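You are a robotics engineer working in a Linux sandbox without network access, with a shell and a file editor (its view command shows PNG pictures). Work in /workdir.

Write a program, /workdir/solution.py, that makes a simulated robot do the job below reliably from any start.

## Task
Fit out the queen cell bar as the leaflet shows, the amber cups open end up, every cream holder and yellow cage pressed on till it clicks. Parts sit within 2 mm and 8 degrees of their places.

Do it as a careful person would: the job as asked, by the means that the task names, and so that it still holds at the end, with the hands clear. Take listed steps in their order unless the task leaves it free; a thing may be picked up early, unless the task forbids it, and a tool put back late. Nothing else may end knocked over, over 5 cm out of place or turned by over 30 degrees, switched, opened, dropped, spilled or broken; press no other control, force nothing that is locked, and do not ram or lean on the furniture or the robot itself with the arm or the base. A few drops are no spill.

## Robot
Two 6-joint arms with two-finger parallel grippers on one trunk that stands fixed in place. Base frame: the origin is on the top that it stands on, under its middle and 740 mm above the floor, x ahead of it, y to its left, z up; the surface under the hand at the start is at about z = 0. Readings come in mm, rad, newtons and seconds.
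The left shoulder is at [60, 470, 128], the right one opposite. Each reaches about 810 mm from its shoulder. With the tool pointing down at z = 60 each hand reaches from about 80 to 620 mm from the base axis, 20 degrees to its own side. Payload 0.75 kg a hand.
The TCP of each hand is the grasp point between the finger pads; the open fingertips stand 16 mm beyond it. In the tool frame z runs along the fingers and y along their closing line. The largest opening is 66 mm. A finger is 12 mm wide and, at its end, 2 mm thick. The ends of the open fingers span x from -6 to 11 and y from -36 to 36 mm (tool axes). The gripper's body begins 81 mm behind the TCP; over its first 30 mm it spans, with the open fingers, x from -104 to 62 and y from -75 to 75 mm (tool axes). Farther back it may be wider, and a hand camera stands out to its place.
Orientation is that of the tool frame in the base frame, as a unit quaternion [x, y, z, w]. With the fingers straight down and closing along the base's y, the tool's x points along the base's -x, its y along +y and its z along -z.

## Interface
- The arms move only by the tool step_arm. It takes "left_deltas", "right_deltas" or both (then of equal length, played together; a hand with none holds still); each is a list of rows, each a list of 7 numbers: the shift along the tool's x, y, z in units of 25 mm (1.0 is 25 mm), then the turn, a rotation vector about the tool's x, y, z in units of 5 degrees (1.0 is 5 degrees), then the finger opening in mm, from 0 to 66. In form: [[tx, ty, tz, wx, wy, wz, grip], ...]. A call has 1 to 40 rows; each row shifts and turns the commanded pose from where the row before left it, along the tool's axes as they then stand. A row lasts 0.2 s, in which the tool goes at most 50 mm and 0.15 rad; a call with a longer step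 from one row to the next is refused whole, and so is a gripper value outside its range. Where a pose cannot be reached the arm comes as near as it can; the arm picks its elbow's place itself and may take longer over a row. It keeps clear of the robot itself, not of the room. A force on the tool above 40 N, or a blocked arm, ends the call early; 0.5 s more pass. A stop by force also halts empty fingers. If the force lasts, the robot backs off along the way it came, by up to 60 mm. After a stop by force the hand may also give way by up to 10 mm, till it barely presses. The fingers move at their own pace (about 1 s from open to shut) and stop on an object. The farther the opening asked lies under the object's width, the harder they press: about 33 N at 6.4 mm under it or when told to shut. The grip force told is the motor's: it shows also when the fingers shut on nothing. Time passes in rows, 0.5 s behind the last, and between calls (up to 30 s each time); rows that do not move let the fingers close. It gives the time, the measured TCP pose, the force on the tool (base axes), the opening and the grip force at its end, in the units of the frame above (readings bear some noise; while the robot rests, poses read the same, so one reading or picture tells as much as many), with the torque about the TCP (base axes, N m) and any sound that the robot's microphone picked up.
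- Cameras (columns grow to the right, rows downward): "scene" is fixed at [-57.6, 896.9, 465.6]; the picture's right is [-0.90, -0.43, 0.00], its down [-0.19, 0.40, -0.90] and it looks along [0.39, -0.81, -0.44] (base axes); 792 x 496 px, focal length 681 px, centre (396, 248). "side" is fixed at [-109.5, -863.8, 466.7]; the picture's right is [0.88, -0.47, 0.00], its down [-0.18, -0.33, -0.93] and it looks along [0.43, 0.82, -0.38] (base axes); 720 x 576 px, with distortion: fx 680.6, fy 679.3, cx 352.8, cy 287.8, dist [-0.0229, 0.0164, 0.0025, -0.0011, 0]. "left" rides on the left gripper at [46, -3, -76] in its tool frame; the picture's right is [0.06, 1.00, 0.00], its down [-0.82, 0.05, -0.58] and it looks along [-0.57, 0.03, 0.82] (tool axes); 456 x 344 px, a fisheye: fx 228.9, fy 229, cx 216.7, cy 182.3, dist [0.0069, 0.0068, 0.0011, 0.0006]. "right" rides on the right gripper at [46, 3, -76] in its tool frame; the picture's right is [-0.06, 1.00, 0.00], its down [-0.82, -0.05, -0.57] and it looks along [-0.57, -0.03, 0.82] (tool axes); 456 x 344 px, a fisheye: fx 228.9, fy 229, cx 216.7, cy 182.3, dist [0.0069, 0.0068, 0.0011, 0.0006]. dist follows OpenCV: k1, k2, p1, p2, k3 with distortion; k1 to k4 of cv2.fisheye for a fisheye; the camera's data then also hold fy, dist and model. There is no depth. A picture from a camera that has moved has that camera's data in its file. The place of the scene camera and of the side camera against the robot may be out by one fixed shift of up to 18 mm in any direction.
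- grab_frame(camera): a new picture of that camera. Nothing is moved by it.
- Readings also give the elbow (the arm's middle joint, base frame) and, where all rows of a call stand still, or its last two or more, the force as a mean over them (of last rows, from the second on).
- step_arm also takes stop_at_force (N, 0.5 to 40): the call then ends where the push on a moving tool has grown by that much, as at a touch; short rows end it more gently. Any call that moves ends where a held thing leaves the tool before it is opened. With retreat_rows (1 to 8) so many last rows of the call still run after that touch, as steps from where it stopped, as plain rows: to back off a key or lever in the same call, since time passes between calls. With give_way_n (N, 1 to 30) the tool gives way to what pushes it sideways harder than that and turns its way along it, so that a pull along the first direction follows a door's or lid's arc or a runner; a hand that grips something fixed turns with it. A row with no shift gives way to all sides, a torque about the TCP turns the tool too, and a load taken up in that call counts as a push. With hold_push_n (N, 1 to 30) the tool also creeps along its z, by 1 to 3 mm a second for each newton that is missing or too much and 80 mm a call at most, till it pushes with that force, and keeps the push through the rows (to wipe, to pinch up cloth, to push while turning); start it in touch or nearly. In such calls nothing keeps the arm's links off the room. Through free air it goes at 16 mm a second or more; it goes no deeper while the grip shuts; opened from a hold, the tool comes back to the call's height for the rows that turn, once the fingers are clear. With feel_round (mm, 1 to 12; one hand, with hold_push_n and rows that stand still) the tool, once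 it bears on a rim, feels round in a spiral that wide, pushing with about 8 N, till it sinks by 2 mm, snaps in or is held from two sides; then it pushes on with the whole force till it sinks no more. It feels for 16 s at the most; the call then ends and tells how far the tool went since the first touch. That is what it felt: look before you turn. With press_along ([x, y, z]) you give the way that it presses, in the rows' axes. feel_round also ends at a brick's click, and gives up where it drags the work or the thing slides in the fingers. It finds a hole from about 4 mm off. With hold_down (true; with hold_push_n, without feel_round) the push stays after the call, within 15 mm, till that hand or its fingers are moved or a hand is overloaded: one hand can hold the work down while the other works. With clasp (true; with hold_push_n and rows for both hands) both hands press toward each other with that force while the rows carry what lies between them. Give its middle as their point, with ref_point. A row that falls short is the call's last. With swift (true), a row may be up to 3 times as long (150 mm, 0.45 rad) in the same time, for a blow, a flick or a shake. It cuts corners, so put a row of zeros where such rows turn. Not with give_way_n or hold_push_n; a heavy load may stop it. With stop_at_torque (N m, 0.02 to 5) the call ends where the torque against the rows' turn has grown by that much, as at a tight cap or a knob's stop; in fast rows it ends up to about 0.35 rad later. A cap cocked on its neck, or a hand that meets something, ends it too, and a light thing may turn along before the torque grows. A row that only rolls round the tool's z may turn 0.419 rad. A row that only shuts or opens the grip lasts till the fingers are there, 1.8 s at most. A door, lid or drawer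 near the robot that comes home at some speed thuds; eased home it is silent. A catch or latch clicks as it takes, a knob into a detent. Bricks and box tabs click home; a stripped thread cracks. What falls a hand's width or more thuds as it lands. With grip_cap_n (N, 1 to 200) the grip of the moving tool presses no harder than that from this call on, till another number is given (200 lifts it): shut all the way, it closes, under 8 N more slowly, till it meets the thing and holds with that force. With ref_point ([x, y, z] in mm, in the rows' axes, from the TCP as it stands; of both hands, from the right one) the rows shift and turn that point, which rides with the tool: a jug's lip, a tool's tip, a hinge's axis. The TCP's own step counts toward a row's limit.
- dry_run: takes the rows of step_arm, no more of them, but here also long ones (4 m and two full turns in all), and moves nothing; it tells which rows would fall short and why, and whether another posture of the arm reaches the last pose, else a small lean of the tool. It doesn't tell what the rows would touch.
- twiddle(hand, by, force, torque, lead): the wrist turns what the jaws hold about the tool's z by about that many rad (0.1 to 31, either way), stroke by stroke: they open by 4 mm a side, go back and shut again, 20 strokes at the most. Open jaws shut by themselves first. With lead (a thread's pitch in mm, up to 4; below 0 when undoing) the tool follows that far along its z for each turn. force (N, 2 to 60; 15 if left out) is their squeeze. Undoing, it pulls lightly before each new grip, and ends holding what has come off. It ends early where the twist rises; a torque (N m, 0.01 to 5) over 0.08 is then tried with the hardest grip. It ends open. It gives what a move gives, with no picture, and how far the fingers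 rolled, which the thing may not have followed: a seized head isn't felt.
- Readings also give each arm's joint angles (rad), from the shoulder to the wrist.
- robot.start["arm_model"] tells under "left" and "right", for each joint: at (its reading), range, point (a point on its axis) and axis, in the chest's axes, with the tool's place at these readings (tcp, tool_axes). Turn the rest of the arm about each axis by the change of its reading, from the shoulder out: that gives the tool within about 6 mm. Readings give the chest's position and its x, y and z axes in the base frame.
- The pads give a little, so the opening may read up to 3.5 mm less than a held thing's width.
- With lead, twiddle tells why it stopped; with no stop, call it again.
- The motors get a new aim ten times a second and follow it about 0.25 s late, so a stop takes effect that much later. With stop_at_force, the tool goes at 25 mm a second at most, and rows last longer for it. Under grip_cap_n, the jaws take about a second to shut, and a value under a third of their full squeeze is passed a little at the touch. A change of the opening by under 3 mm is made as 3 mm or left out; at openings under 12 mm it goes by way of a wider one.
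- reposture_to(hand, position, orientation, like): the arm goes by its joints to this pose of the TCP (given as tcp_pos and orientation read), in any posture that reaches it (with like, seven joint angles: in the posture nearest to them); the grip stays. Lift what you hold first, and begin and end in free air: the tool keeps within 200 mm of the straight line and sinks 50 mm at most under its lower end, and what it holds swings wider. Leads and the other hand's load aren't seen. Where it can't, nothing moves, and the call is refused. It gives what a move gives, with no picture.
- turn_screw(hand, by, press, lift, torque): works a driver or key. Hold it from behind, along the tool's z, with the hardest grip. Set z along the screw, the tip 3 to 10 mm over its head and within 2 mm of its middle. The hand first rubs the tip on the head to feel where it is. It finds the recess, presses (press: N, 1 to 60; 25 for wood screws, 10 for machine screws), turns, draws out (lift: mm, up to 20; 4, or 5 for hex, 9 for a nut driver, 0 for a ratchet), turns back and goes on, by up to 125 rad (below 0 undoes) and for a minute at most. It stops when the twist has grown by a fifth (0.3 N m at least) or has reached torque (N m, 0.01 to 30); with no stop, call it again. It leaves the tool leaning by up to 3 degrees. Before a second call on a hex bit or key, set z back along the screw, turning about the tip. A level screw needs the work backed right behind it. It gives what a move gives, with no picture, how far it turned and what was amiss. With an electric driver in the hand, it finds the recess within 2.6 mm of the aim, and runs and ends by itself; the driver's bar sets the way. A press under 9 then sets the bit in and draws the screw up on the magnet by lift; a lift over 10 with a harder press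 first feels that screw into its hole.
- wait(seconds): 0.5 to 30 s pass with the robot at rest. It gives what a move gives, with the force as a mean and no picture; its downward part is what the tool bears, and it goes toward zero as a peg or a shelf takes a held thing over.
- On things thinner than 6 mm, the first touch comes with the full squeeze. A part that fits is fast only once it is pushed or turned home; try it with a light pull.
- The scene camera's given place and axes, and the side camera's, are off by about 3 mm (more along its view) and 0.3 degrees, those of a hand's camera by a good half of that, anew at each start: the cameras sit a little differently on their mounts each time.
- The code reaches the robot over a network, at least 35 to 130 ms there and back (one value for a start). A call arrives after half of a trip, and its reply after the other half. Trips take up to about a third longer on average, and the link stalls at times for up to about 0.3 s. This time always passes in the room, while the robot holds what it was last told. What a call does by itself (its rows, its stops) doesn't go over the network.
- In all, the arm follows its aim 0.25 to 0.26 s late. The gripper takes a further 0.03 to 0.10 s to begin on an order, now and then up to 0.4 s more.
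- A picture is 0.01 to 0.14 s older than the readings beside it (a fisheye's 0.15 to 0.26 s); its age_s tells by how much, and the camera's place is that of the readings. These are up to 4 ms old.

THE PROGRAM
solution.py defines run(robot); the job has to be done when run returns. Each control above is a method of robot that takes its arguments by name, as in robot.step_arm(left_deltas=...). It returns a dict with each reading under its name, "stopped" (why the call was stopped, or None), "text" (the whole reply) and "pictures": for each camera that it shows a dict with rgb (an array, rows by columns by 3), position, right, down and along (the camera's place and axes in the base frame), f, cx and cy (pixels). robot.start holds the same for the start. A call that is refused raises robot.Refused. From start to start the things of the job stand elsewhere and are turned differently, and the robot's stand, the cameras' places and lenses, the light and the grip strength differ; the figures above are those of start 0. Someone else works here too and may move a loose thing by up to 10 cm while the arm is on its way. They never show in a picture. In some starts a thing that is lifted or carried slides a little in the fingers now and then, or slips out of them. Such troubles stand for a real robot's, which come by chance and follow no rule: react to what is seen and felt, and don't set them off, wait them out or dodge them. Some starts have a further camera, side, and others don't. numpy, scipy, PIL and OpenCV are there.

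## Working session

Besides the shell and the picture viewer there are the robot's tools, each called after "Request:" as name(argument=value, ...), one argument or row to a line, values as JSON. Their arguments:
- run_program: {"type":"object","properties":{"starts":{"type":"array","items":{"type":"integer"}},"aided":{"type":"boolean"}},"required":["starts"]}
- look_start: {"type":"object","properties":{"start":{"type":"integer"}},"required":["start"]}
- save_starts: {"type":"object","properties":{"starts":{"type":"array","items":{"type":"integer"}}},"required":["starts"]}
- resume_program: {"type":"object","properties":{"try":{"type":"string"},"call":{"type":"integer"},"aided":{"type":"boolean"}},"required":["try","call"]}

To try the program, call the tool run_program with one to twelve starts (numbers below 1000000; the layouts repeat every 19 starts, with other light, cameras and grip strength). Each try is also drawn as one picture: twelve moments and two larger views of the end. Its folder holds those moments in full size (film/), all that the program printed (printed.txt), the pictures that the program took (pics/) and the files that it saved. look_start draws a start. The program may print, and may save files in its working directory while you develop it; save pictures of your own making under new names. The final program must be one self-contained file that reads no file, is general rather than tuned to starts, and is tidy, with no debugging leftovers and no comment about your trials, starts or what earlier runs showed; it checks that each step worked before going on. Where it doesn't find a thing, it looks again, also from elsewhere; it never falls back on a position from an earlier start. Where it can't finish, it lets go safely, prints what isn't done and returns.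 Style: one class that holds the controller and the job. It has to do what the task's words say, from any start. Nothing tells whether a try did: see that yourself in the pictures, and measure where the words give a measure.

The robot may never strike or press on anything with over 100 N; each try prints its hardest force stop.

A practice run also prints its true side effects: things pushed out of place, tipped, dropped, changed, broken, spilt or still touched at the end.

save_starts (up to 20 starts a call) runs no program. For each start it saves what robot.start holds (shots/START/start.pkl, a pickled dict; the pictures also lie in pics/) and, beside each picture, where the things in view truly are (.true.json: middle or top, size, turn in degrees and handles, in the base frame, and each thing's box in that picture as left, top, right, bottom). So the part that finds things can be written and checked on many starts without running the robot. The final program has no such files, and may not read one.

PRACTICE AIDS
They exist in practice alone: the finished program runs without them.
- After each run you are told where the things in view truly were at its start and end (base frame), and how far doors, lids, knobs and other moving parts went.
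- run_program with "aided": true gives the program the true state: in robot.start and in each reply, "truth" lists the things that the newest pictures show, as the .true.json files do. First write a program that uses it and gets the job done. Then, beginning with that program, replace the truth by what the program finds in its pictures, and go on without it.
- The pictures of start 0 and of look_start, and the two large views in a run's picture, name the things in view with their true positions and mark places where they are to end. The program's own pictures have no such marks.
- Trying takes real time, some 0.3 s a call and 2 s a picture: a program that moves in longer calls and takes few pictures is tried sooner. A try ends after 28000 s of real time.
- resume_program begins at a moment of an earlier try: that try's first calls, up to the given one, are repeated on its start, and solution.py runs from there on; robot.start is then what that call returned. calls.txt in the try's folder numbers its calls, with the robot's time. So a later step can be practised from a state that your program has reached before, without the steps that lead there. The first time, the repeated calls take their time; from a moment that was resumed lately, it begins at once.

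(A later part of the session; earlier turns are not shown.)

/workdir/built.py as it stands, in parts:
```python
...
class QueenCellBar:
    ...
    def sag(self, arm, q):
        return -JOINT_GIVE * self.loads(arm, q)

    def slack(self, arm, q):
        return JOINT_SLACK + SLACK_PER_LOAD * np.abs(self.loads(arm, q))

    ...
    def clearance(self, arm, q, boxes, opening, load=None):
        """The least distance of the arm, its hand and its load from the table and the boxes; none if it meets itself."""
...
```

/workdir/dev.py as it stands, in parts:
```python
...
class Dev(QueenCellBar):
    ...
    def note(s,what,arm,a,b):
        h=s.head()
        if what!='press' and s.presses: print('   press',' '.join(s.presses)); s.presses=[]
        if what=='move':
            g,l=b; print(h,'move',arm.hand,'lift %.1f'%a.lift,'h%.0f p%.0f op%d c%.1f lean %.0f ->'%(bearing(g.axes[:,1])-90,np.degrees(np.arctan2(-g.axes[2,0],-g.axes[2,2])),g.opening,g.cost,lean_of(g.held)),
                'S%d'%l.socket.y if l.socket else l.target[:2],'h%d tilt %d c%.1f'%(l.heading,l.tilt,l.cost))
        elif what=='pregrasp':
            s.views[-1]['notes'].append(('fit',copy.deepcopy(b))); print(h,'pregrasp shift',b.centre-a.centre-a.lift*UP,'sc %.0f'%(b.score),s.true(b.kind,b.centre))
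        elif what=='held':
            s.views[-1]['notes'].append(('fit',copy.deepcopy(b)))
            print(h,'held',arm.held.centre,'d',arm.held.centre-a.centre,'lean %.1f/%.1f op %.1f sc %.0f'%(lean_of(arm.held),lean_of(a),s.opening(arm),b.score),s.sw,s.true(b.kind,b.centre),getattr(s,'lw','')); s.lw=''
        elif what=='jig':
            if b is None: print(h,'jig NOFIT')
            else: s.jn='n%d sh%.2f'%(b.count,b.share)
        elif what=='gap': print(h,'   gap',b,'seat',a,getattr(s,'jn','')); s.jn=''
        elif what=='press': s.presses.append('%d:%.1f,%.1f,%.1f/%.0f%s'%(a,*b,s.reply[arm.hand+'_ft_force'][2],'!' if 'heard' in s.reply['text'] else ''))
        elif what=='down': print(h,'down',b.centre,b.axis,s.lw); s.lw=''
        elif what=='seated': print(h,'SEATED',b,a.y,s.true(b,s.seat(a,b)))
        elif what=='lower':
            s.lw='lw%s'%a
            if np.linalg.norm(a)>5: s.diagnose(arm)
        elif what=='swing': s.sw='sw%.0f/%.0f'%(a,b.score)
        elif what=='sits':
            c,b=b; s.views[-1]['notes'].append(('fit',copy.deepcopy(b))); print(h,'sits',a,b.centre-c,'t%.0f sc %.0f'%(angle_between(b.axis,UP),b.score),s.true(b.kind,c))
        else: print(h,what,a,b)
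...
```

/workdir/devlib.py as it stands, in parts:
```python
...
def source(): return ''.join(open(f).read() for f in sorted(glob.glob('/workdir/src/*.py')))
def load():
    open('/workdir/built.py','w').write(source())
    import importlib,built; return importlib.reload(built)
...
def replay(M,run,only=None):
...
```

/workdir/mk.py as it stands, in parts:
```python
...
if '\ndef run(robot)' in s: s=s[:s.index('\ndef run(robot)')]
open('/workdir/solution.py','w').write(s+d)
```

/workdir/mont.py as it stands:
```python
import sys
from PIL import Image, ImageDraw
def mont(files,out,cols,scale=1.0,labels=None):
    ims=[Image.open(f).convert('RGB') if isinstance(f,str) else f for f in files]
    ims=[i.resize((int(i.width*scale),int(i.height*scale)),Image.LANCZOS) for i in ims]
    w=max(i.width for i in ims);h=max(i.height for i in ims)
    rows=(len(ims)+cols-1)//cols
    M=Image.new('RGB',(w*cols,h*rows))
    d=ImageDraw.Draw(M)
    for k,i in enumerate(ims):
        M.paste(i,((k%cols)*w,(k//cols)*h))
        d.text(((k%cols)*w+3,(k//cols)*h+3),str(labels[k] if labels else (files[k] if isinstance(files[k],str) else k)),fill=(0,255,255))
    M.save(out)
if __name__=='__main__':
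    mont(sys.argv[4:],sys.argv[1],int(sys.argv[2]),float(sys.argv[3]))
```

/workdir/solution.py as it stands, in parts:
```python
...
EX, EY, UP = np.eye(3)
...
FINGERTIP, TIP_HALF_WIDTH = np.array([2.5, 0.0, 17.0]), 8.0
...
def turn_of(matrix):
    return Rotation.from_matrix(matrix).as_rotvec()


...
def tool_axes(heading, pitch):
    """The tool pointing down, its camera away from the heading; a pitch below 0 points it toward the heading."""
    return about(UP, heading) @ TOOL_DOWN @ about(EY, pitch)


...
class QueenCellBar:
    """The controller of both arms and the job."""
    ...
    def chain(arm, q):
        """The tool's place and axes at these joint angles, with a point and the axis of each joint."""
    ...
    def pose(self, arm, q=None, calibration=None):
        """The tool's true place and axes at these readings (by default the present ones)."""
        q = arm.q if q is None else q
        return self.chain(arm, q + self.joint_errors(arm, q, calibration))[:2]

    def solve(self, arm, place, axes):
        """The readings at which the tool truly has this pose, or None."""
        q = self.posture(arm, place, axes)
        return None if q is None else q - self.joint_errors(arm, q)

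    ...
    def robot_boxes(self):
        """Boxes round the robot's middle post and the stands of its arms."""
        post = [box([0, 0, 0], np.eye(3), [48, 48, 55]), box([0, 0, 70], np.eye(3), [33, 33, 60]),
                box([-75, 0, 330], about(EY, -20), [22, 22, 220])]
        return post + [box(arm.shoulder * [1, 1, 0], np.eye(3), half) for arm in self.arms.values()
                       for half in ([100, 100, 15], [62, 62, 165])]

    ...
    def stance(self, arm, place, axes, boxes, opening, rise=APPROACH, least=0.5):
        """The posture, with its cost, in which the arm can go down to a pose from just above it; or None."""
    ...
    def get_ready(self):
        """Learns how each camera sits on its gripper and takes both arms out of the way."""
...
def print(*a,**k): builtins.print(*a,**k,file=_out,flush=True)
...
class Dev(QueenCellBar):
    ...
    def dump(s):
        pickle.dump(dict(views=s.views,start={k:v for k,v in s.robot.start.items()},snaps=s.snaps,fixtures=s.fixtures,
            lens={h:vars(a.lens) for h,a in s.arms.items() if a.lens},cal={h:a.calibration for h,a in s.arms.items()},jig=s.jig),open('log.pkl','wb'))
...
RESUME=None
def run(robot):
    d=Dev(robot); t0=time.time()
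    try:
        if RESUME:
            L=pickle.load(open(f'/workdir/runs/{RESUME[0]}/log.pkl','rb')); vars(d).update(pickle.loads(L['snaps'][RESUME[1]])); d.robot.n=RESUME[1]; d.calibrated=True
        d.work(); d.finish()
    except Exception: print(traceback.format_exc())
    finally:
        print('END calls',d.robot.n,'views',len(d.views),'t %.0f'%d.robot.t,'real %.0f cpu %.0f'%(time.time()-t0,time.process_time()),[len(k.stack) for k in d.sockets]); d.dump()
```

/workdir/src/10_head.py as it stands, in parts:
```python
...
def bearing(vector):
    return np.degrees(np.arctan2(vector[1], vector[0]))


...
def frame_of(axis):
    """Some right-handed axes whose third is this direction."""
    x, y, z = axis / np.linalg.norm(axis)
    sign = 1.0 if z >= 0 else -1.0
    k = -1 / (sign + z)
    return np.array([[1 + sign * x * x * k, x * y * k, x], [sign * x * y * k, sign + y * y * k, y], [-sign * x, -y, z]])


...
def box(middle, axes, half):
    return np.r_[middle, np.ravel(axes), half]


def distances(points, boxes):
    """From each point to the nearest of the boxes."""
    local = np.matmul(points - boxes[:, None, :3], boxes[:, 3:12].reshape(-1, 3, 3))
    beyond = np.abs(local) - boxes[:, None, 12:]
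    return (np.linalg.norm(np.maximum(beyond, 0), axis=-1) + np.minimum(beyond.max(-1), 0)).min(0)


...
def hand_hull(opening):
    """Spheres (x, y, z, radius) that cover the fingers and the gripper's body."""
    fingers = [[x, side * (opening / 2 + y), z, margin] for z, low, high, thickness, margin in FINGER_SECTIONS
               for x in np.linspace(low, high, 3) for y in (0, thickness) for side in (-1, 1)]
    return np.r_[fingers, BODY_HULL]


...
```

View /workdir/v/a.png

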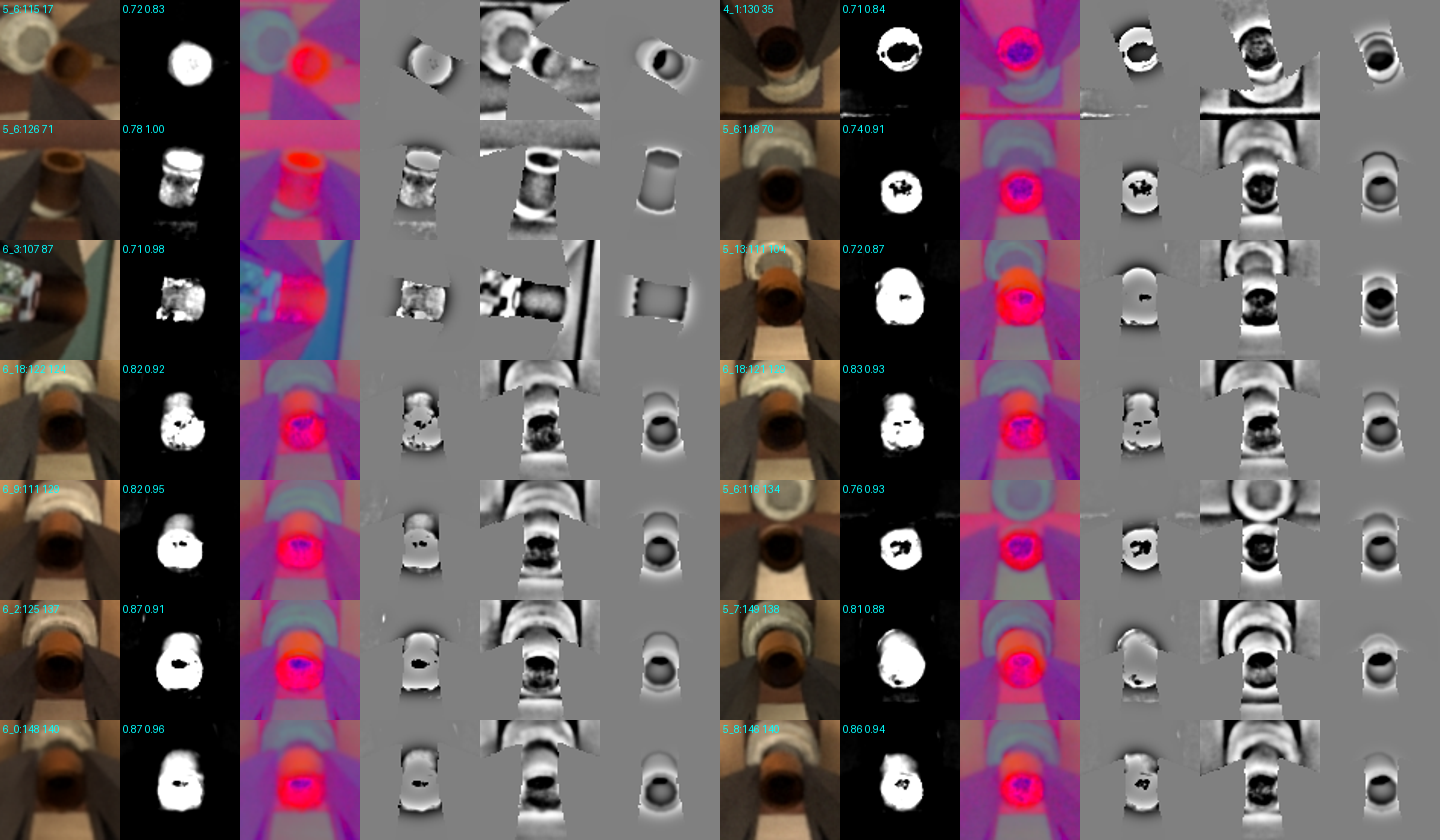

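```bash
cd /workdir && python3 t17.py | awk '{print}' | tail -32
```

```text
023_start0 ho 0.58/0.07 cu 0.32/0.10 ca 0.48/0.11
024_start1 ho 0.55/0.08 cu 0.32/0.11 ca 0.46/0.12
024_start2 ho 0.62/0.06 cu 0.31/0.12 ca 0.52/0.11
024_start3 ho 0.64/0.17 cu 0.38/0.12 ca 0.44/0.10
025_start10 ho 0.61/0.22 cu 0.39/0.08 ca 0.35/0.12
025_start11 ho 0.13/0.20@543,-729 cu 0.39/0.12 ca 0.46/0.11
025_start12 ho 0.62/0.15 cu 0.18/0.17@366,-723 ca 0.53/0.12
025_start13 ho 0.59/0.30 cu 0.33/0.11 ca 0.48/0.13
025_start14 ho 0.60/0.35 cu 0.30/0.14 ca 0.29/0.10
025_start15 ho 0.61/0.15 cu 0.31/0.09 ca 0.48/0.10
025_start4 ho 0.66/0.33 cu 0.36/0.13 ca 0.43/0.11
025_start5 ho 0.65/0.24 cu 0.41/0.10 ca 0.40/0.11
025_start6 ho 0.41/0.25@120,-735 cu 0.38/0.20 ca 0.53/0.11
025_start7 ho 0.59/0.26 cu 0.27/0.12 ca 0.50/0.13
025_start8 ho 0.54/0.14 cu 0.37/0.10 ca 0.42/0.12
025_start9 ho 0.59/0.12 cu 0.24/0.11 ca 0.50/0.12
026_start0 ho 0.57/0.09 cu 0.32/0.22@84,-672 ca 0.47/0.11
026_start10 ho 0.57/0.22 cu 0.38/0.09 ca 0.36/0.11
026_start11 ho 0.15/0.14@585,-714 cu 0.39/0.12 ca 0.45/0.11
026_start14 ho 0.59/0.23 cu 0.30/0.11 ca 0.30/0.11
026_start15 ho 0.62/0.23 cu 0.29/0.10 ca 0.47/0.10
026_start17 ho 0.58/0.14 cu 0.23/0.14 ca 0.46/0.10
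026_start18 ho 0.50/0.22 cu 0.22/0.07 ca 0.31/0.10
026_start2 ho 0.58/0.06 cu 0.27/0.13 ca 0.52/0.11
026_start3 ho 0.65/0.25 cu 0.38/0.11 ca 0.43/0.10
026_start9 ho 0.64/0.12 cu 0.27/0.10 ca 0.50/0.12
holder weak [0.13 0.15 0.41 0.5  0.54] false [0.35 0.33 0.3  0.26 0.25] inversions 1
cup weak [0.18 0.22 0.23 0.24 0.27] false [0.22 0.2  0.17 0.14 0.14] inversions 0
cage weak [0.29 0.3  0.31 0.35 0.36] false [0.13 0.13 0.12 0.12 0.12] inversions 0
```

```bash
cd /workdir && for s in 9 17 18; do echo "=== $s"; grep -B7 -A3 "no clear way" runs/026_start$s/out.txt | cut -c1-200; done; echo === 15; grep -B8 -A12 "cannot get down" runs/026_start15/out.txt | cut -c1-420
```

```text
=== 9
   press -1:0.9,1.1,8.1/-1 0:0.3,0.5,8.6/1 3:0.3,-0.5,7.8/1 6:-0.6,-0.5,5.0/1 9:-0.2,-1.0,2.3/4 12:-0.5,-0.9,1.7/15 15:-0.5,-0.7,1.7/15 18:-0.2,-0.6,0.7/18! 21:-0.1,-0.2,0.6/24
[1078 v221] sits True [-0.8 -0.1  1.7] t3 sc 997 T[150 -75  79] t0 d[ 6.5  4.3 -0.3]
[1078 v221] SEATED cage -25.0 T[150 -75  79] t0 d[5.9 3.8 0. ]

# [1078 v221] t=1892 cage [ 336. -495.   10.] 0.51
[1084 v223] ident right [ 334.3 -496.4   14.4] tilt 90 az -167 sc 3693 lead 776 T[ 322 -503   12] t90 d[12.3  6.6  2.4]
[1084 v223] move right lift 2.8 h-167 p-25 op37 c3.3 lean -65 -> [ 318. -480.] h120 tilt 0 c3.7
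Looking again: no clear way was found.
[1090 v224] sits True [0.1 0.1 0.5] t5 sc 321 T[150 -25  51] t0 d[4.7 3.9 0.9]
[1093 v225] sits True [-0.4  0.2  0.2] t3 sc 344 T[150  25  51] t0 d[3.8 4.3 0.9]
[1127 v235] survey ['white', 'green', 'brown'] ca291,-209(1.00) ca334,-496(1.00)
=== 17
[1204 v228] SEATED cage -75.0 T[ 200 -175   79] t0 d[5.7 3.3 0. ]

# [1204 v228] t=1924 cage [ 138. -297.   10.] 0.50
[1211 v230] ident right [ 136.6 -296.6   12.1] tilt 90 az 86 sc 3292 lead 935 T[ 132 -300   12] t90 d[4.6 3.4 0.1]
[1211 v230] move right lift 0.3 h-94 p-0 op37 c2.1 lean 90 -> [ 102. -291.] h-20 tilt 90 c4.6
[1214 v231] pregrasp shift [-0.3 -0.3  0. ] sc 1809 T[ 132 -300   12] t90 d[4.3 3.1 0.1]
[1224 v232] held [-5.5 -0.4  7.8] d [ 0.1 -0.4  0.5] lean 89.8/89.8 op 21.5 sc 1142 sw0/1142 T[ 131 -301   53] t90 d[ 4.3  2.3 -0.8] lw[ 0.1 -0.1  0.7]
Looking again: no clear way was found.
[1229 v233] held [-5.6 -0.2  7.8] d [-0.2  0.2  0. ] lean 89.8/89.8 op 21.5 sc 1030 sw1/1027 T[  97 -267   60] t90 d[4.8 2.2 0.4] 
[1234 v233] down [ 101.8 -264.5   11.5] [-0.2  1.   0. ] lw[0.3 0.5 0.4]
[1239 v234] sits True [ 0.6  0.4 -0.6] t7 sc 278 T[ 199 -125   51] t0 d[6.1 2.6 0.7]
=== 18
   press -1:-0.1,0.2,7.2/-1 0:1.5,2.7,2.0/9
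[591 v124] sits True [ 0.6 -0.4  0.7] t10 sc 267 T[ 250 -125   52] t0 d[-1.4 -0.7 -0.9]
[591 v124] SEATED cup -75.0 T[ 250 -125   52] t0 d[-1.5 -0.7 -0.5]

# [591 v124] t=1025 cup [213. 441.  10.] 0.24
[599 v126] ident left [212.1 442.3   7.5] tilt 2 az 120 sc 416 lead 260 T[210 442   7] t0 d[2.1 0.3 0.5]
[599 v126] move left lift 1.0 h0 p-0 op27 c0.7 lean 0 -> S75 h-180 tilt 0 c0.7
Looking again: no clear way was found.
[606 v127] sits True [-0.9 -0.1  0.2] t4 sc 307 T[ 250 -125   52] t0 d[-1.8 -0.4  0.2]
[640 v137] survey ['white', 'green', 'brown'] cu212,442(1.00) ca207,-237(0.56) ca444,-399(0.50) ca438,-309(0.50) ca276,-519(0.30) cu237,204(0.19) cu171,270(0.15)

# [642 v137] t=1125 cup [212.1 442.3   6.5] 1.00
[649 v139] ident left [212.1 441.9   7.7] tilt 6 az -23 sc 521 lead 157 T[210 442   7] t0 d[ 2.1 -0.1  0.7]
[649 v139] move left lift 1.2 h0 p-0 op27 c8.7 lean 0 -> S75 h-180 tilt 0 c0.7
Looking again: no clear way was found.
[655 v140] sits True [-0.6 -0.3 -0.3] t4 sc 278 T[ 250 -125   52] t0 d[-1.7 -0.6 -0.1]
[689 v150] survey ['white', 'green', 'brown'] cu212,441(1.00) ca207,-237(0.55) ca438,-309(0.52) ca444,-399(0.35) ca276,-519(0.31) cu171,270(0.22) cu237,204(0.21)

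# [691 v150] t=1220 cup [212.1 441.9   6.5] 1.00
[698 v152] ident left [212.3 442.1   7.9] tilt 5 az -36 sc 523 lead 151 T[210 442   7] t0 d[2.3 0.1 0.9]
[698 v152] move left lift 1.4 h0 p-0 op27 c16.7 lean 0 -> S75 h-180 tilt 0 c0.7
Looking again: no clear way was found.
[704 v153] sits True [-0.3 -0.1  1.2] t2 sc 283 T[ 250 -125   52] t0 d[-1.7 -0.5  0.1]
[738 v163] survey ['white', 'green', 'brown'] cu212,442(1.00) ca207,-237(0.59) ca438,-309(0.53) ca444,-399(0.53) ca276,-519(0.33) cu237,204(0.20) cu171,270(0.16)

=== 15
[1190 v220] down [ 105.8 -262.5   34. ] [-0.  0.  1.] lw[-3.7 -1.6 -8.6]

# [1192 v220] t=2054 cage [ 105.8 -262.5   34. ] 1.00
[1198 v222] ident right [ 105.3 -261.3   33.2] tilt 0 az 77 sc 1623 lead 520 T[ 110 -263   34] t0 d[-4.7  1.7 -0.8]
[1198 v222] move right lift -0.8 h-180 p-0 op37 c0.2 lean 0 -> S-25 h-180 tilt 0 c0.4
[1201 v223] pregrasp shift [-0.2  0.4  0. ] sc 769 T[ 110 -263   34] t0 d[-4.9  2.1 -0.8]
DIAG lw[ -1.5  -7.7 -18. ] force [-1.0, 5.4, 22.8] [0.38, 0.08, 0.05] q [1.37, -0.342, 0.0, 2.44, 0.002, 0.99, -1.777] cmd [1.35, -0.28, 2.508, 0.004, 0.918, -1.781] bias [-0.015, 0.03, 0.03, 0.003, -0.03, -0.008]
DIAG every row is in reach
Looking again: the fingers cannot get down to the cage.
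[1218 v224] sits True [-0.4  0.4 -0.1] t4 sc 469 T[ 250 -125   51] t0 d[-4.9  1.7  0.6]
[1221 v225] sits True [-0.6 -0.4 -0.3] t4 sc 428 T[250 -75  52] t0 d[-5.2  1.2 -1.3]
[1255 v235] survey ['white', 'green', 'brown'] ca105,-261(1.00) ca243,-438(0.47)

# [1257 v235] t=2184 cage [ 105.3 -261.3   34. ] 1.00
[1263 v237] ident right [ 106.9 -264.3   32.7] tilt 1 az 163 sc 2317 lead 576 T[ 110 -266   34] t0 d[-3.1  1.7 -1.3]
[1263 v237] move right lift -1.3 h-60 p-0 op37 c0.3 lean 0 -> S-25 h0 tilt 0 c0.7
[1266 v238] pregrasp shift [-1.1 -1.1  0. ] sc 615 T[ 110 -266   34] t0 d[-4.2  0.6 -1.3]
[1275 v239] held [ 2.7  0.1 28. ] d [ 0.3  0.1 -1.8] lean 0.1/0.1 op 21.6 sc 646 sw0/640 T[ 109 -266   77] t0 d[-5.   0.1 -0.5] lw[ 0.7  0.3 -0.7]
[1278 v240] held [ 3.1  0.1 27.4] d [ 0.3  0.  -0.5] lean 0.1/0.1 op 21.6 sc 705 sw1/724 T[ 247 -123  112] t1 d[-3.8  0.5  0.3] 
[1278 v240]    gap [-3.   1.6 33.6] seat [ 246.2 -124.1   78.7] n129 sh0.79
[1282 v241] held [ 2.7  0.2 28. ] d [-0.1  0.   0.1] lean 0.1/0.1 op 21.6 sc 742 sw1/755 T[ 251 -125   94] t1 d[-3.9  0.8 -0.3] 
```

```bash
cd /workdir && ls runs/026_start*/diag*; grep -h -A1 DIAG runs/026_start*/out.txt | grep "DIAG lw" | cut -c1-300; grep -B12 -m1 "1190 v220. down" runs/026_start15/out.txt | cut -c1-250; python3 - <<'E'
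import glob
from PIL import Image
from mont import mont
fs=sorted(glob.glob('runs/026_start15/diag*'))
mont([Image.open(f).convert('RGB') for f in fs],'v/a.png',2,1,fs)
E
```

```text
runs/026_start15/diag_1190_scene.png
runs/026_start15/diag_1190_side.png
runs/026_start15/diag_1212_scene.png
runs/026_start15/diag_1212_side.png
runs/026_start9/diag_1159_scene.png
runs/026_start9/diag_1159_side.png
runs/026_start9/diag_1331_scene.png
runs/026_start9/diag_1331_side.png
DIAG lw[-3.7 -1.6 -8.6] force [-2.3, -2.2, 2.9] [-0.01, 0.12, 0.02] q [0.401, 0.103, 0.0, 2.642, 1.011, 1.314, -2.791] cmd [0.397, 0.192, 2.635, 1.036, 1.278, -2.875] bias [-0.009, 0.03, -0.001, 0.023, -0.03, -0.03]
DIAG lw[ -1.5  -7.7 -18. ] force [-1.0, 5.4, 22.8] [0.38, 0.08, 0.05] q [1.37, -0.342, 0.0, 2.44, 0.002, 0.99, -1.777] cmd [1.35, -0.28, 2.508, 0.004, 0.918, -1.781] bias [-0.015, 0.03, 0.03, 0.003, -0.03, -0.008]
DIAG lw[-1.4 -2.9 -4.6] force [-7.5, -3.5, 30.2] [-0.04, 0.25, -0.01] q [0.737, 0.185, 0.0, 2.051, 0.145, 0.977, -1.758] cmd [0.733, 0.22, 2.06, 0.126, 0.961, -1.746] bias [0.0, 0.03, 0.013, -0.018, -0.017, 0.007]
DIAG lw[0.3 2.  6.7] force [1.6, 6.0, -0.6] [0.15, 0.05, 0.03] q [1.047, 0.646, 0.0, 1.559, -0.595, 1.852, 2.635] cmd [1.038, 0.631, 1.554, -0.6, 1.859, 2.632] bias [-0.013, 0.019, 0.0, -0.003, 0.006, 0.001]
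[1145 v214] held [ 9.3 -0.   6.2] d [ 0.4 -0.  -1. ] lean -107.3/-107.3 op 21.2 sc 1797 sw1/1797 T[ 280 -329   51] t90 d[-5.2  2.1  0.5] lw[ 0.7 -0.6  0.5]
[1148 v215] held [ 9.6 -0.   5.6] d [ 0.3  0.  -0.6] lean -107.3/-107.3 op 21.2 sc 1706 sw0/1712 T[ 109 -266   62] t91 d[-4.4  1.7  0.6] 
[1153 v215] down [ 102.3 -266.6   11.5] [-0.2  1.  -0. ] lw[-0.3  2.6  1.2]

# [1155 v215] t=1973 cage [ 102.3 -266.6   11.5] 1.00
[1161 v217] ident right [ 104.9 -265.9   12.4] tilt 90 az 100 sc 3490 lead 886 T[ 109 -268   12] t90 d[-4.1  2.1  0.4]
[1161 v217] move right lift 0.8 h-260 p-25 op37 c2.1 lean -65 -> [ 102. -264.] h140 tilt 0 c3.0
[1165 v218] pregrasp shift [0.1 0.5 0. ] sc 1734 T[ 109 -268   12] t90 d[-4.   2.6  0.4]
[1175 v219] held [11.2  0.1 15.8] d [-0.6  0.1  0.9] lean -66.3/-65.0 op 21.2 sc 1223 sw1/1223 T[ 109 -268   50] t90 d[-4.1  1.7 -0.6] lw[0.1 0.5 0.3]
[1179 v220] held [11.2  0.1 15.9] d [-0.  -0.   0.1] lean -66.3/-66.3 op 21.2 sc 1430 sw0/1433 T[ 105 -264   85] t1 d[-4.6  1.8  0.6] 
DIAG lw[-3.7 -1.6 -8.6] force [-2.3, -2.2, 2.9] [-0.01, 0.12, 0.02] q [0.401, 0.103, 0.0, 2.642, 1.011, 1.314, -2.791] cmd [0.397, 0.192, 2.635, 1.036, 1.278, -2.875] bias [-0.009, 0.03, -0.001, 0.023, -0.03, -0.03]
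DIAG every row is in reach
[1190 v220] down [ 105.8 -262.5   34. ] [-0.  0.  1.] lw[-3.7 -1.6 -8.6]
```

View /workdir/v/a.png

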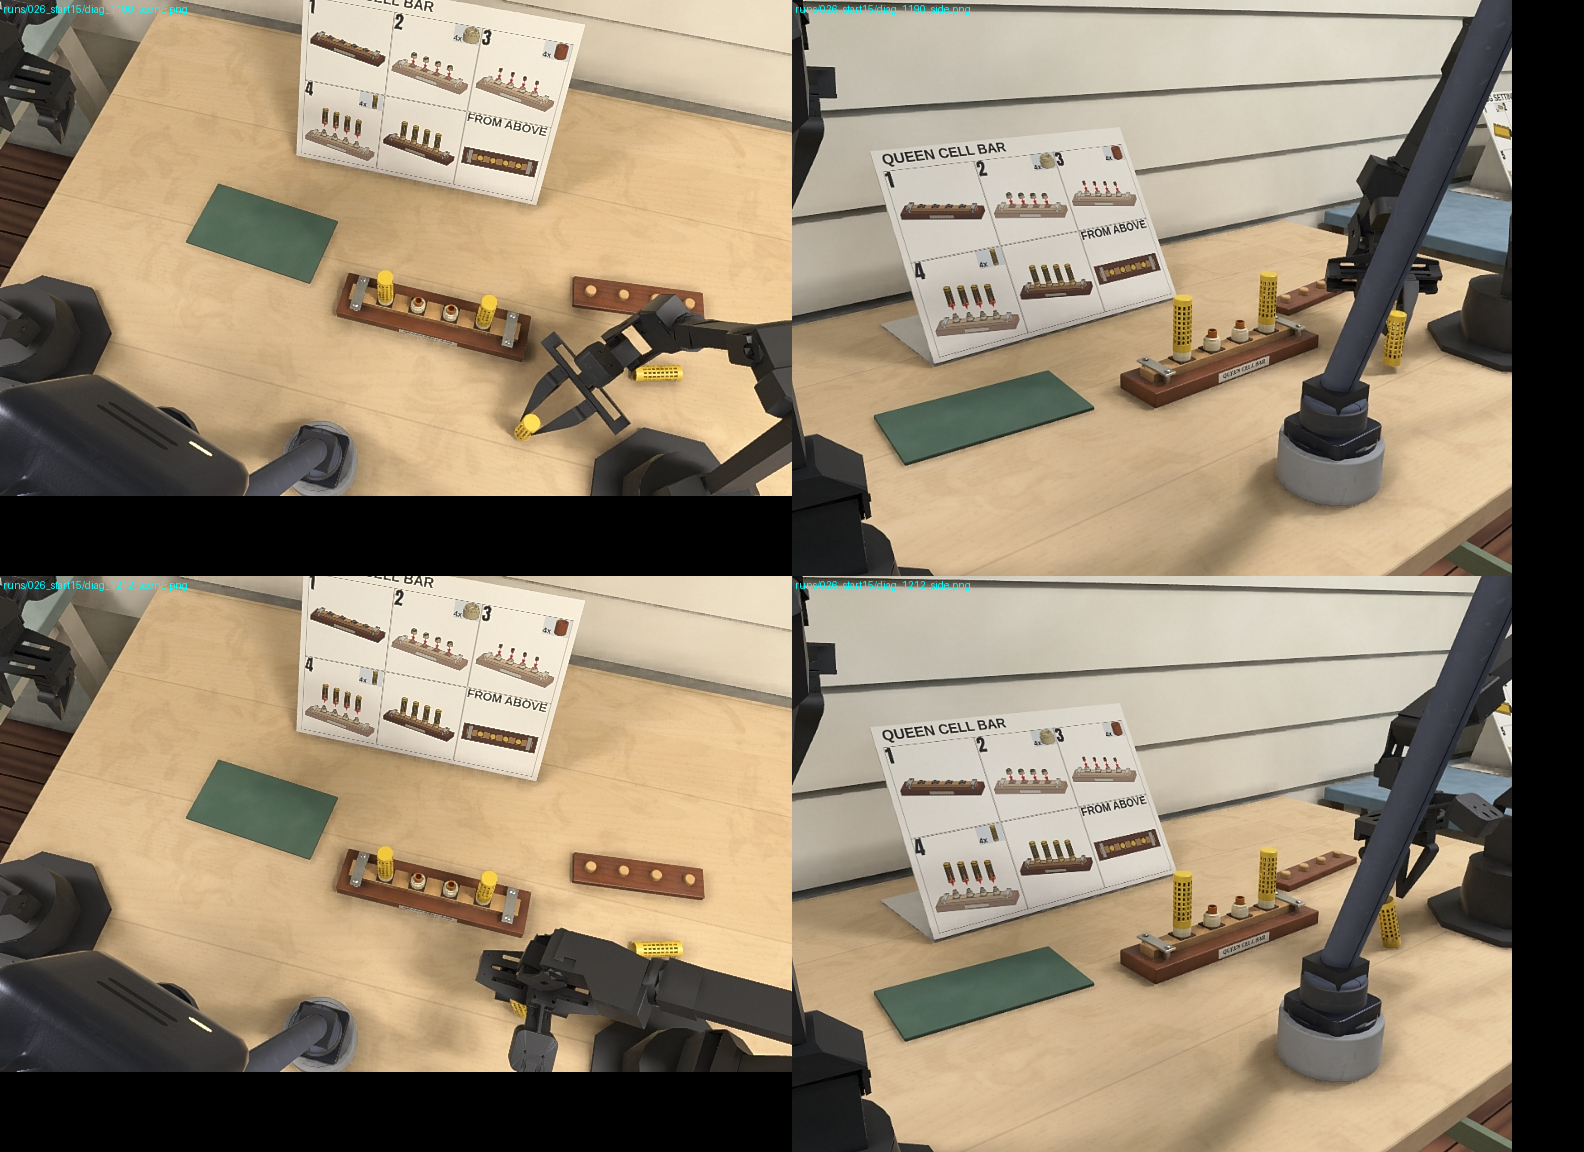

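```bash
cd /workdir && cat > probe1.py <<'E'

import pickle
def run(robot):
    J=QueenCellBar(robot); out=open('out.txt','w'); rng=np.random.default_rng(0)
    J.get_ready(); R=[]
    arm=J.arms['right']; print(arm.limits,arm.crank,file=out)
    def dry(goal):
        above=J.solve(arm,J.pose(arm,goal)[0]+60*UP,J.pose(arm,goal)[1])
        knots=list(np.linspace(arm.command,goal if above is None else above,14))+[goal]
        poses=[J.chain(arm,q)[:2] for q in knots]
        rows=[[*(axes.T@(end-start)/25),*(np.degrees(turn_of(axes.T@end_axes))/5),40] for (start,axes),(end,end_axes) in zip(poses,poses[1:])]
        try: r=robot.dry_run(right_deltas=np.array(rows).tolist())
        except robot.Refused as e: return 'REFUSED '+str(e)
        if not R: print({k:v for k,v in r.items() if k!='pictures'},file=out)
        return r['text']
    for q in ([0.397,0.192,2.635,1.036,1.278,-2.875],[0.401,0.103,2.642,1.011,1.314,-2.791],[1.35,-0.28,2.508,0.004,0.918,-1.781]):
        t=dry(np.array(q)); R.append((np.array(q),t)); print(q,t,file=out,flush=True)
    boxes=np.array(J.robot_boxes())
    while len(R)<900:
        r,a=rng.uniform(120,400),rng.uniform(-1.2,1.9)
        tip=arm.shoulder*[1,1,0]+[r*np.cos(a),r*np.sin(a),rng.choice([4,4,45,80,140])]
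        axes=tool_axes(rng.uniform(-180,180),rng.uniform(-70,50))
        s=J.stance(arm,tip-axes@FINGERTIP,axes,boxes,37)
        if s: R.append((s.q,dry(s.q)))
    pickle.dump(R,open('probe.pkl','wb'))
E
python3 - <<'E'
from devlib import source
s=source(); s=s[:s.index('\ndef run(robot)')]
open('solution.py','w').write(s+open('probe1.py').read())
E
```

```text
(no output)
```

Request:
run_program(
  starts=[15],
  aided=true,
)

```text
start 15: the program ran to its end; ended at 104 s after 910 calls; force stops 0; side effects: none; picture: runs/027_start15/film.png
truly, at the start (base frame, mm): amber cell cup middle [197.0, 193.0, 7.0], turned 179.0 degrees; amber cell cup middle [250.0, 209.0, 6.0], turned -98.0 degrees; amber cell cup middle [294.0, 183.0, 12.0], turned -95.0 degrees; amber cell cup middle [441.0, 41.0, 7.0], turned 147.0 degrees; cream cup holder middle [227.0, 330.0, 8.0], turned -68.0 degrees; yellow roller cage middle [316.0, -89.0, 12.0], turned -112.0 degrees; cream cup holder middle [134.0, 198.0, 8.0], turned -137.0 degrees; yellow roller cage middle [246.0, -439.0, 12.0], turned 106.0 degrees; cream cup holder middle [354.0, 178.0, 13.0], turned -95.0 degrees; yellow roller cage middle [393.0, -226.0, 12.0], turned 139.0 degrees; cream cup holder middle [382.0, 11.0, 8.0], turned -77.0 degrees; yellow roller cage middle [280.0, -329.0, 12.0], turned -131.0 degrees; green parts board middle [326.0, 205.0, 3.0], turned -95.0 degrees; leaflet middle [582.0, -10.0, 133.0], turned -89.0 degrees; peg board middle [359.0, -401.0, 11.0], turned -84.0 degrees
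truly, at the end (base frame, mm): amber cell cup middle [197.0, 193.0, 7.0], turned 179.0 degrees; amber cell cup middle [250.0, 209.0, 6.0], turned -98.0 degrees; amber cell cup middle [294.0, 183.0, 12.0], turned -95.0 degrees; amber cell cup middle [441.0, 41.0, 7.0], turned 147.0 degrees; cream cup holder middle [227.0, 330.0, 8.0], turned -68.0 degrees; yellow roller cage middle [316.0, -89.0, 12.0], turned -112.0 degrees; cream cup holder middle [134.0, 198.0, 8.0], turned -137.0 degrees; yellow roller cage middle [246.0, -439.0, 12.0], turned 106.0 degrees; cream cup holder middle [354.0, 178.0, 13.0], turned -95.0 degrees; yellow roller cage middle [393.0, -226.0, 12.0], turned 139.0 degrees; cream cup holder middle [382.0, 11.0, 8.0], turned -77.0 degrees; yellow roller cage middle [280.0, -329.0, 12.0], turned -131.0 degrees; peg board middle [359.0, -401.0, 11.0], turned -84.0 degrees; green parts board middle [326.0, 205.0, 3.0], turned -95.0 degrees
```

```bash
cd /workdir && cat runs/027_start15/out.txt | cut -c1-700; python3 - <<'E'
import pickle,collections,re,numpy as np
np.set_printoptions(precision=2,suppress=True,linewidth=200)
R=pickle.load(open('runs/027_start15/probe.pkl','rb'))
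c=collections.Counter(re.sub(r'[-\d.]+','#',t)[:260] for q,t in R)
for k,v in c.most_common(14): print(v,k)
E
```

```text
[[-3.05433  3.05433]
 [-1.81514  1.22173]
 [ 0.03491  3.10669]
 [-3.05433  3.05433]
 [-1.8326   2.19911]
 [-3.05433  3.05433]] 0.19582360431087031
{'stopped': None, 'text': 'every row is in reach', 'every row is in reach': '', 'truth': [{'name': 'amber cell cup', 'centre': [197.0, 193.0, 7.0], 'size': [12.0, 12.0, 13.0], 'yaw': 179.0, 'tilt': 0, 'foot_top_z': [0.0, 13.0]}, {'name': 'amber cell cup', 'centre': [250.0, 209.0, 6.0], 'size': [12.0, 12.0, 13.0], 'yaw': -98.0, 'tilt': 90, 'foot_top_z': [-2.0, 13.0]}, {'name': 'amber cell cup', 'centre': [294.0, 183.0, 12.0], 'size': [12.0, 12.0, 13.0], 'yaw': -95.0, 'tilt': 0, 'foot_top_z': [5.0, 18.0]}, {'name': 'amber cell cup', 'centre': [441.0, 41.0, 7.0], 'size': [12.0, 12.0, 13.0], 'yaw': 147.0, 'tilt': 0, 'foot_top_z': [0.0, 13.0]}, {'name': 'cream cup holder', 'centre': [227.0, 330.0
[0.397, 0.192, 2.635, 1.036, 1.278, -2.875] every row is in reach
[0.401, 0.103, 2.642, 1.011, 1.314, -2.791] every row is in reach
[1.35, -0.28, 2.508, 0.004, 0.918, -1.781] every row is in reach
878 every row is in reach
15 right hand would fall short: row # (row #: the arm would meet the robot's body; short by # mm and # rad; no clear posture reaches the last pose from here; it does with the tool turned by [#, #, #] rad about the base axes)
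5 right hand would fall short: row # (row #: the arm would meet the robot's body; short by # mm and # rad; no clear posture reaches the last pose from here)
1 right hand would fall short: row # (row #: the arm would meet the robot's body; short by # mm and # rad; another posture of the arm reaches the last pose)
1 right hand would fall short: row # (row #: joint # at its end (# is at the shoulder); short by # mm and # rad; another posture of the arm reaches the last pose)
```

```bash
cd /workdir && sed -n '1172,1215p' runs/026_start15/calls.txt | tr '\n' ';'; python3 - <<'E'
from devlib import *
import re
M=load()
J,V,L=replay(M,'026_start15',[220,223]); a=J.arms['right']
for q,c in (([0.401,0.103,2.642,1.011,1.314,-2.791],[0.397,0.192,2.635,1.036,1.278,-2.875]),([1.37,-0.342,2.44,0.002,0.99,-1.777],[1.35,-0.28,2.508,0.004,0.918,-1.781])):
    p,A=J.chain(a,np.array(q))[:2]; p2,A2=J.chain(a,np.array(c))[:2]
    print(p,p2-p,np.degrees(M.turn_of(A2@A.T)),J.sag(a,np.array(q))*100, J.slack(a,np.array(q))*100, J.clearance(a,np.array(q),np.array(J.robot_boxes()),21))
print(V[220].q,V[223].q)
R=pickle.load(open('runs/027_start15/probe.pkl','rb'))
boxes=np.array(J.robot_boxes()); a.calibration*=0
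for q,t in R:
    if 'short' in t:
        p,A=J.chain(a,q)[:2]
        print(q,(p-a.shoulder*[1,1,0]).round(),'h%.0f p%.0f'%(M.bearing(A[:,1])-90,np.degrees(np.arctan2(-A[2,0],-A[2,2]))),t[28:110])
E
```

```text
1172 2016.4 s step_arm;1173 2018.3 s step_arm;1174 2019.3 s step_arm;1175 2019.5 s grab_frame;1176 2031.1 s step_arm;1177 2034.9 s step_arm;1178 2035.8 s step_arm;1179 2036.1 s grab_frame;1180 2038.6 s step_arm;1181 2039.6 s step_arm;1182 2040.6 s step_arm;1183 2041.7 s step_arm;1184 2042.8 s step_arm;1185 2043.8 s step_arm;1186 2044.8 s step_arm;1187 2046.2 s step_arm;1188 2047.3 s step_arm;1189 2048.4 s step_arm;1190 2049.4 s step_arm;1191 2049.7 s dry_run;1192 2050.0 s grab_frame;1193 2050.4 s grab_frame;1194 2051.9 s step_arm;1195 2054.3 s step_arm;1196 2062.3 s step_arm;1197 2063.3 s step_arm;1198 2063.6 s grab_frame;1199 2069.3 s step_arm;1200 2070.4 s step_arm;1201 2070.8 s grab_frame;1202 2081.2 s step_arm;1203 2082.2 s step_arm;1204 2082.4 s grab_frame;1205 2084.1 s step_arm;1206 2085.1 s step_arm;1207 2086.2 s step_arm;1208 2087.2 s step_arm;1209 2088.3 s step_arm;1210 2089.4 s step_arm;1211 2090.4 s step_arm;1212 2092.6 s step_arm;1213 2093.6 s step_arm;1214 2094.6 s step_arm;1215 2095.6 s step_arm;[ 116.73 -268.3    57.11] [  3.02   1.6  -16.28] [ 0.73 -0.05 -0.12] [-0.   -0.95 -0.29  0.    0.    0.  ] [0.48 0.63 0.68 0.22 0.15 0.4 ] 12.279606071951505
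[ 104.75 -249.12   80.16] [  0.94 -15.02 -30.45] [-3.23  0.78 -0.99] [-0.   -0.71 -0.83  0.   -0.    0.  ] [0.48 0.53 0.68 0.22 0.15 0.4 ] 62.53493135503416
[ 0.43 -0.1   2.62  0.97  1.42 -2.6 ] [ 1.37 -0.4   2.37  0.02  1.17 -1.8 ]
[ 0.76  0.17  2.42 -0.42  1.53  2.89] [139.  20.  56.] h-109 p59  row 14 (row 14: the arm would meet the robot's body; short by 45.0 mm and 0.0 rad
[ 0.57 -0.19  2.45  0.32  1.54  0.37] [ 65. 115.  92.] h5 p-41  row 14 (row 14: the arm would meet the robot's body; short by 6.0 mm and 0.0 rad;
[ 1.83 -0.31  2.45 -0.28  1.46  2.67] [ 20. 142.  97.] h-43 p31  row 14 (row 14: the arm would meet the robot's body; short by 5.0 mm and 0.0 rad;
[-0.74 -0.7   2.61  0.03  1.28 -2.56] [ 98. -80.  98.] h-256 p3  row 14 (row 14: the arm would meet the robot's body; short by 5.0 mm and 0.0 rad;
[-0.36 -0.5   2.62  0.04  1.03 -1.82] [154. -51.  63.] h83 p2  row 14 (row 14: the arm would meet the robot's body; short by 14.0 mm and 0.0 rad
[ 1.61 -0.23  2.52 -0.49  1.5   2.62] [ 89. 115.  94.] h-46 p45  row 14 (row 14: the arm would meet the robot's body; short by 8.0 mm and 0.0 rad;
[-0.46 -0.26  2.73 -0.68  0.77 -1.09] [ 116. -154.   19.] h66 p-26  row 14 (row 14: the arm would meet the robot's body; short by 10.0 mm and 0.0 rad
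[ 1.84 -0.46  2.52 -0.29  1.37  2.45] [ 18. 141.  98.] h-30 p23  row 14 (row 14: the arm would meet the robot's body; short by 8.0 mm and 0.0 rad;
[-1.15 -0.23  2.42  0.2   1.52  0.29] [  88. -102.   93.] h-87 p-34  row 14 (row 14: the arm would meet the robot's body; short by 4.0 mm and 0.0 rad;
[ 1.95  0.    2.43 -0.39  1.65  2.85] [ 31. 125.  92.] h-42 p57  row 14 (row 14: the arm would meet the robot's body; short by 15.0 mm and 0.0 rad
[-1.19 -0.31  2.53  0.37  1.48  0.5 ] [107. -74.  93.] h-105 p-37  row 14 (row 14: the arm would meet the robot's body; short by 9.0 mm and 0.0 rad;
[-0.36 -0.56  2.55  0.15  1.34 -2.52] [131. -17.  98.] h-239 p13  row 14 (row 14: the arm would meet the robot's body; short by 9.0 mm and 0.0 rad;
[ 0.69 -0.28  2.46 -0.28  1.49  2.73] [131.  37.  96.] h-111 p33  row 14 (row 14: the arm would meet the robot's body; short by 9.0 mm and 0.0 rad;
[-0.24  0.03  2.51  0.51  1.63 -2.83] [107.  74.  90.] h-227 p64  row 14 (row 14: the arm would meet the robot's body; short by 12.0 mm and 0.0 rad
[ 0.08 -0.34  2.66  0.61  1.11  0.88] [133. 113.  59.] h-66 p-33  row 14 (row 14: the arm would meet the robot's body; short by 15.0 mm and 0.0 rad
[ 0.86  0.49  1.31 -0.27  2.05 -0.39] [270. 239. 151.] h70 p-43  row 13 (row 13: joint 5 at its end (1 is at the shoulder); short by 17.0 mm and 0
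[-0.33 -0.37  2.58  0.51  1.43 -2.48] [133.  55.  96.] h-249 p39  row 14 (row 14: the arm would meet the robot's body; short by 9.0 mm and 0.0 rad;
[-0.42 -0.51  2.53 -0.15  1.36 -0.49] [106. -78.  97.] h7 p-16  row 14 (row 14: the arm would meet the robot's body; short by 6.0 mm and 0.0 rad;
[-0.57 -0.32  2.69  0.27  0.82 -1.92] [161. -57.  22.] h66 p12  row 14 (row 14: the arm would meet the robot's body; short by 42.0 mm and 0.0 rad
[ 0.16 -0.21  2.51  0.21  1.32  0.32] [123.  61.  59.] h-15 p-29  row 14 (row 14: the arm would meet the robot's body; short by 40.0 mm and 0.0 rad
[-0.65  0.3   2.34  0.35  1.63 -2.96] [136. -17.  54.] h-239 p67  row 14 (row 14: the arm would meet the robot's body; short by 48.0 mm and 0.0 rad
[ 0.5  -0.13  2.39  0.28  1.55  0.33] [ 90. 113.  92.] h4 p-41  row 14 (row 14: the arm would meet the robot's body; short by 6.0 mm and 0.0 rad;
```

```bash
cd /workdir && cat > t27.py <<'E'
from devlib import *
import re
M=load()
J,V,L=replay(M,'026_start15',[220,223]); a=J.arms['right']
R=pickle.load(open('runs/027_start15/probe.pkl','rb')); a.calibration*=0
rows=[]
for q,t in R:
    if 'joint' in t: continue
    place,axes,joints,_=J.chain(a,q); hull=M.hand_hull(40); hand=place+hull[:,:3]@axes.T
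    sh,el,wr=joints[1],joints[2],joints[4]
    pts=np.r_[hand,np.linspace(el,wr,9),np.linspace(wr,place-150*axes[:,2],3)]; rad=np.r_[hull[:,3],np.full(12,45.)]
    B=np.array(J.robot_boxes())
    links=np.array([M.box((x+y)/2,M.frame_of(y-x),[20,20,np.linalg.norm(y-x)/2-30]) for x,y in ((sh,el),(el,wr))])
    d=[(M.distances(pts,B[k:k+1])-rad) for k in (5,6)]
    rows.append((float(re.search(r'short by ([\d.]+)',t)[1]) if 'short' in t else 0,d[0].min(),d[1].min(),M.distances(hand[hull[:,2]>-120],links[:1]).min(),M.distances(hand[hull[:,2]>-120],links[1:]).min(),q[2],*np.r_[hull[:,:3],np.zeros((12,3))][d[1].argmin()]))
r=np.array(rows); print(r[:3].round()); print(r[r[:,0]>0].round(1))
for lo,hi in ((0,5),(5,10),(10,15),(15,20),(20,30),(30,45),(45,999)):
    k=(r[:,1:3].min(1)>=lo)&(r[:,1:3].min(1)<hi); print(lo,hi,k.sum(),(r[k,0]>0).sum())
E
python3 t27.py
```

```text
[[   0.   -8.   17.   76.   88.    3.  -21.   75. -111.]
 [   0.   10.   15.   76.   86.    3.   -0.   75. -111.]
 [   0.   83.   59.  114.   97.    3.   20.   75.  -81.]]
[[  45.    27.1    6.7   39.3   67.     2.4  -83.2  -75.   -81. ]
 [   6.    60.5   14.8   60.8   67.     2.5   18.   -41.   -32. ]
 [   5.    66.3   25.8   43.2   73.4    2.5  -41.8  -75.   -81. ]
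 [   5.    65.8    2.2    1.1   88.2    2.6  -25.    52.   -64. ]
 [  14.    43.2    4.9   72.3   91.1    2.6   20.5   75.   -81. ]
 [   8.    59.6   16.    42.8   69.7    2.5  -41.8  -75.   -81. ]
 [  10.    21.     2.2   87.    98.7    2.7   -0.2   75.  -150. ]
 [   8.    66.7   14.9   45.5   82.1    2.5  -21.   -75.   -81. ]
 [   4.    61.3   22.8   82.5   68.6    2.4   11.   -23.    17. ]
 [  15.    58.2   27.6   38.1   51.9    2.4  -62.5  -75.   -81. ]
 [   9.    61.1    3.6   44.4   74.     2.5   18.   -41.   -32. ]
 [   9.    65.6    7.    27.    86.     2.5  -21.    75.   -81. ]
 [   9.    61.6   14.8   33.1   69.6    2.5  -41.8  -75.   -81. ]
 [  12.    49.3   17.5   29.7   53.8    2.5  -62.5   75.   -81. ]
 [  15.    29.4    2.3   69.5   84.     2.7   20.5  -75.   -81. ]
 [   9.    61.3    4.9   53.3   75.1    2.6  -21.    75.   -81. ]
 [   6.    64.    16.4   55.4   78.     2.5   62.    75.   -81. ]
 [  42.    26.5    3.8   79.2   95.7    2.7   20.5   75.  -111. ]
 [  40.    30.    17.7   70.    79.7    2.5   62.   -75.   -81. ]
 [  48.    24.7   28.2   53.8   55.     2.3 -104.    75.   -81. ]
 [   6.    60.5   26.7   78.8   66.4    2.4   12.   -27.     7. ]]
0 5 16 7
5 10 32 2
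10 15 21 3
15 20 24 4
20 30 55 5
30 45 66 0
45 999 684 0
```

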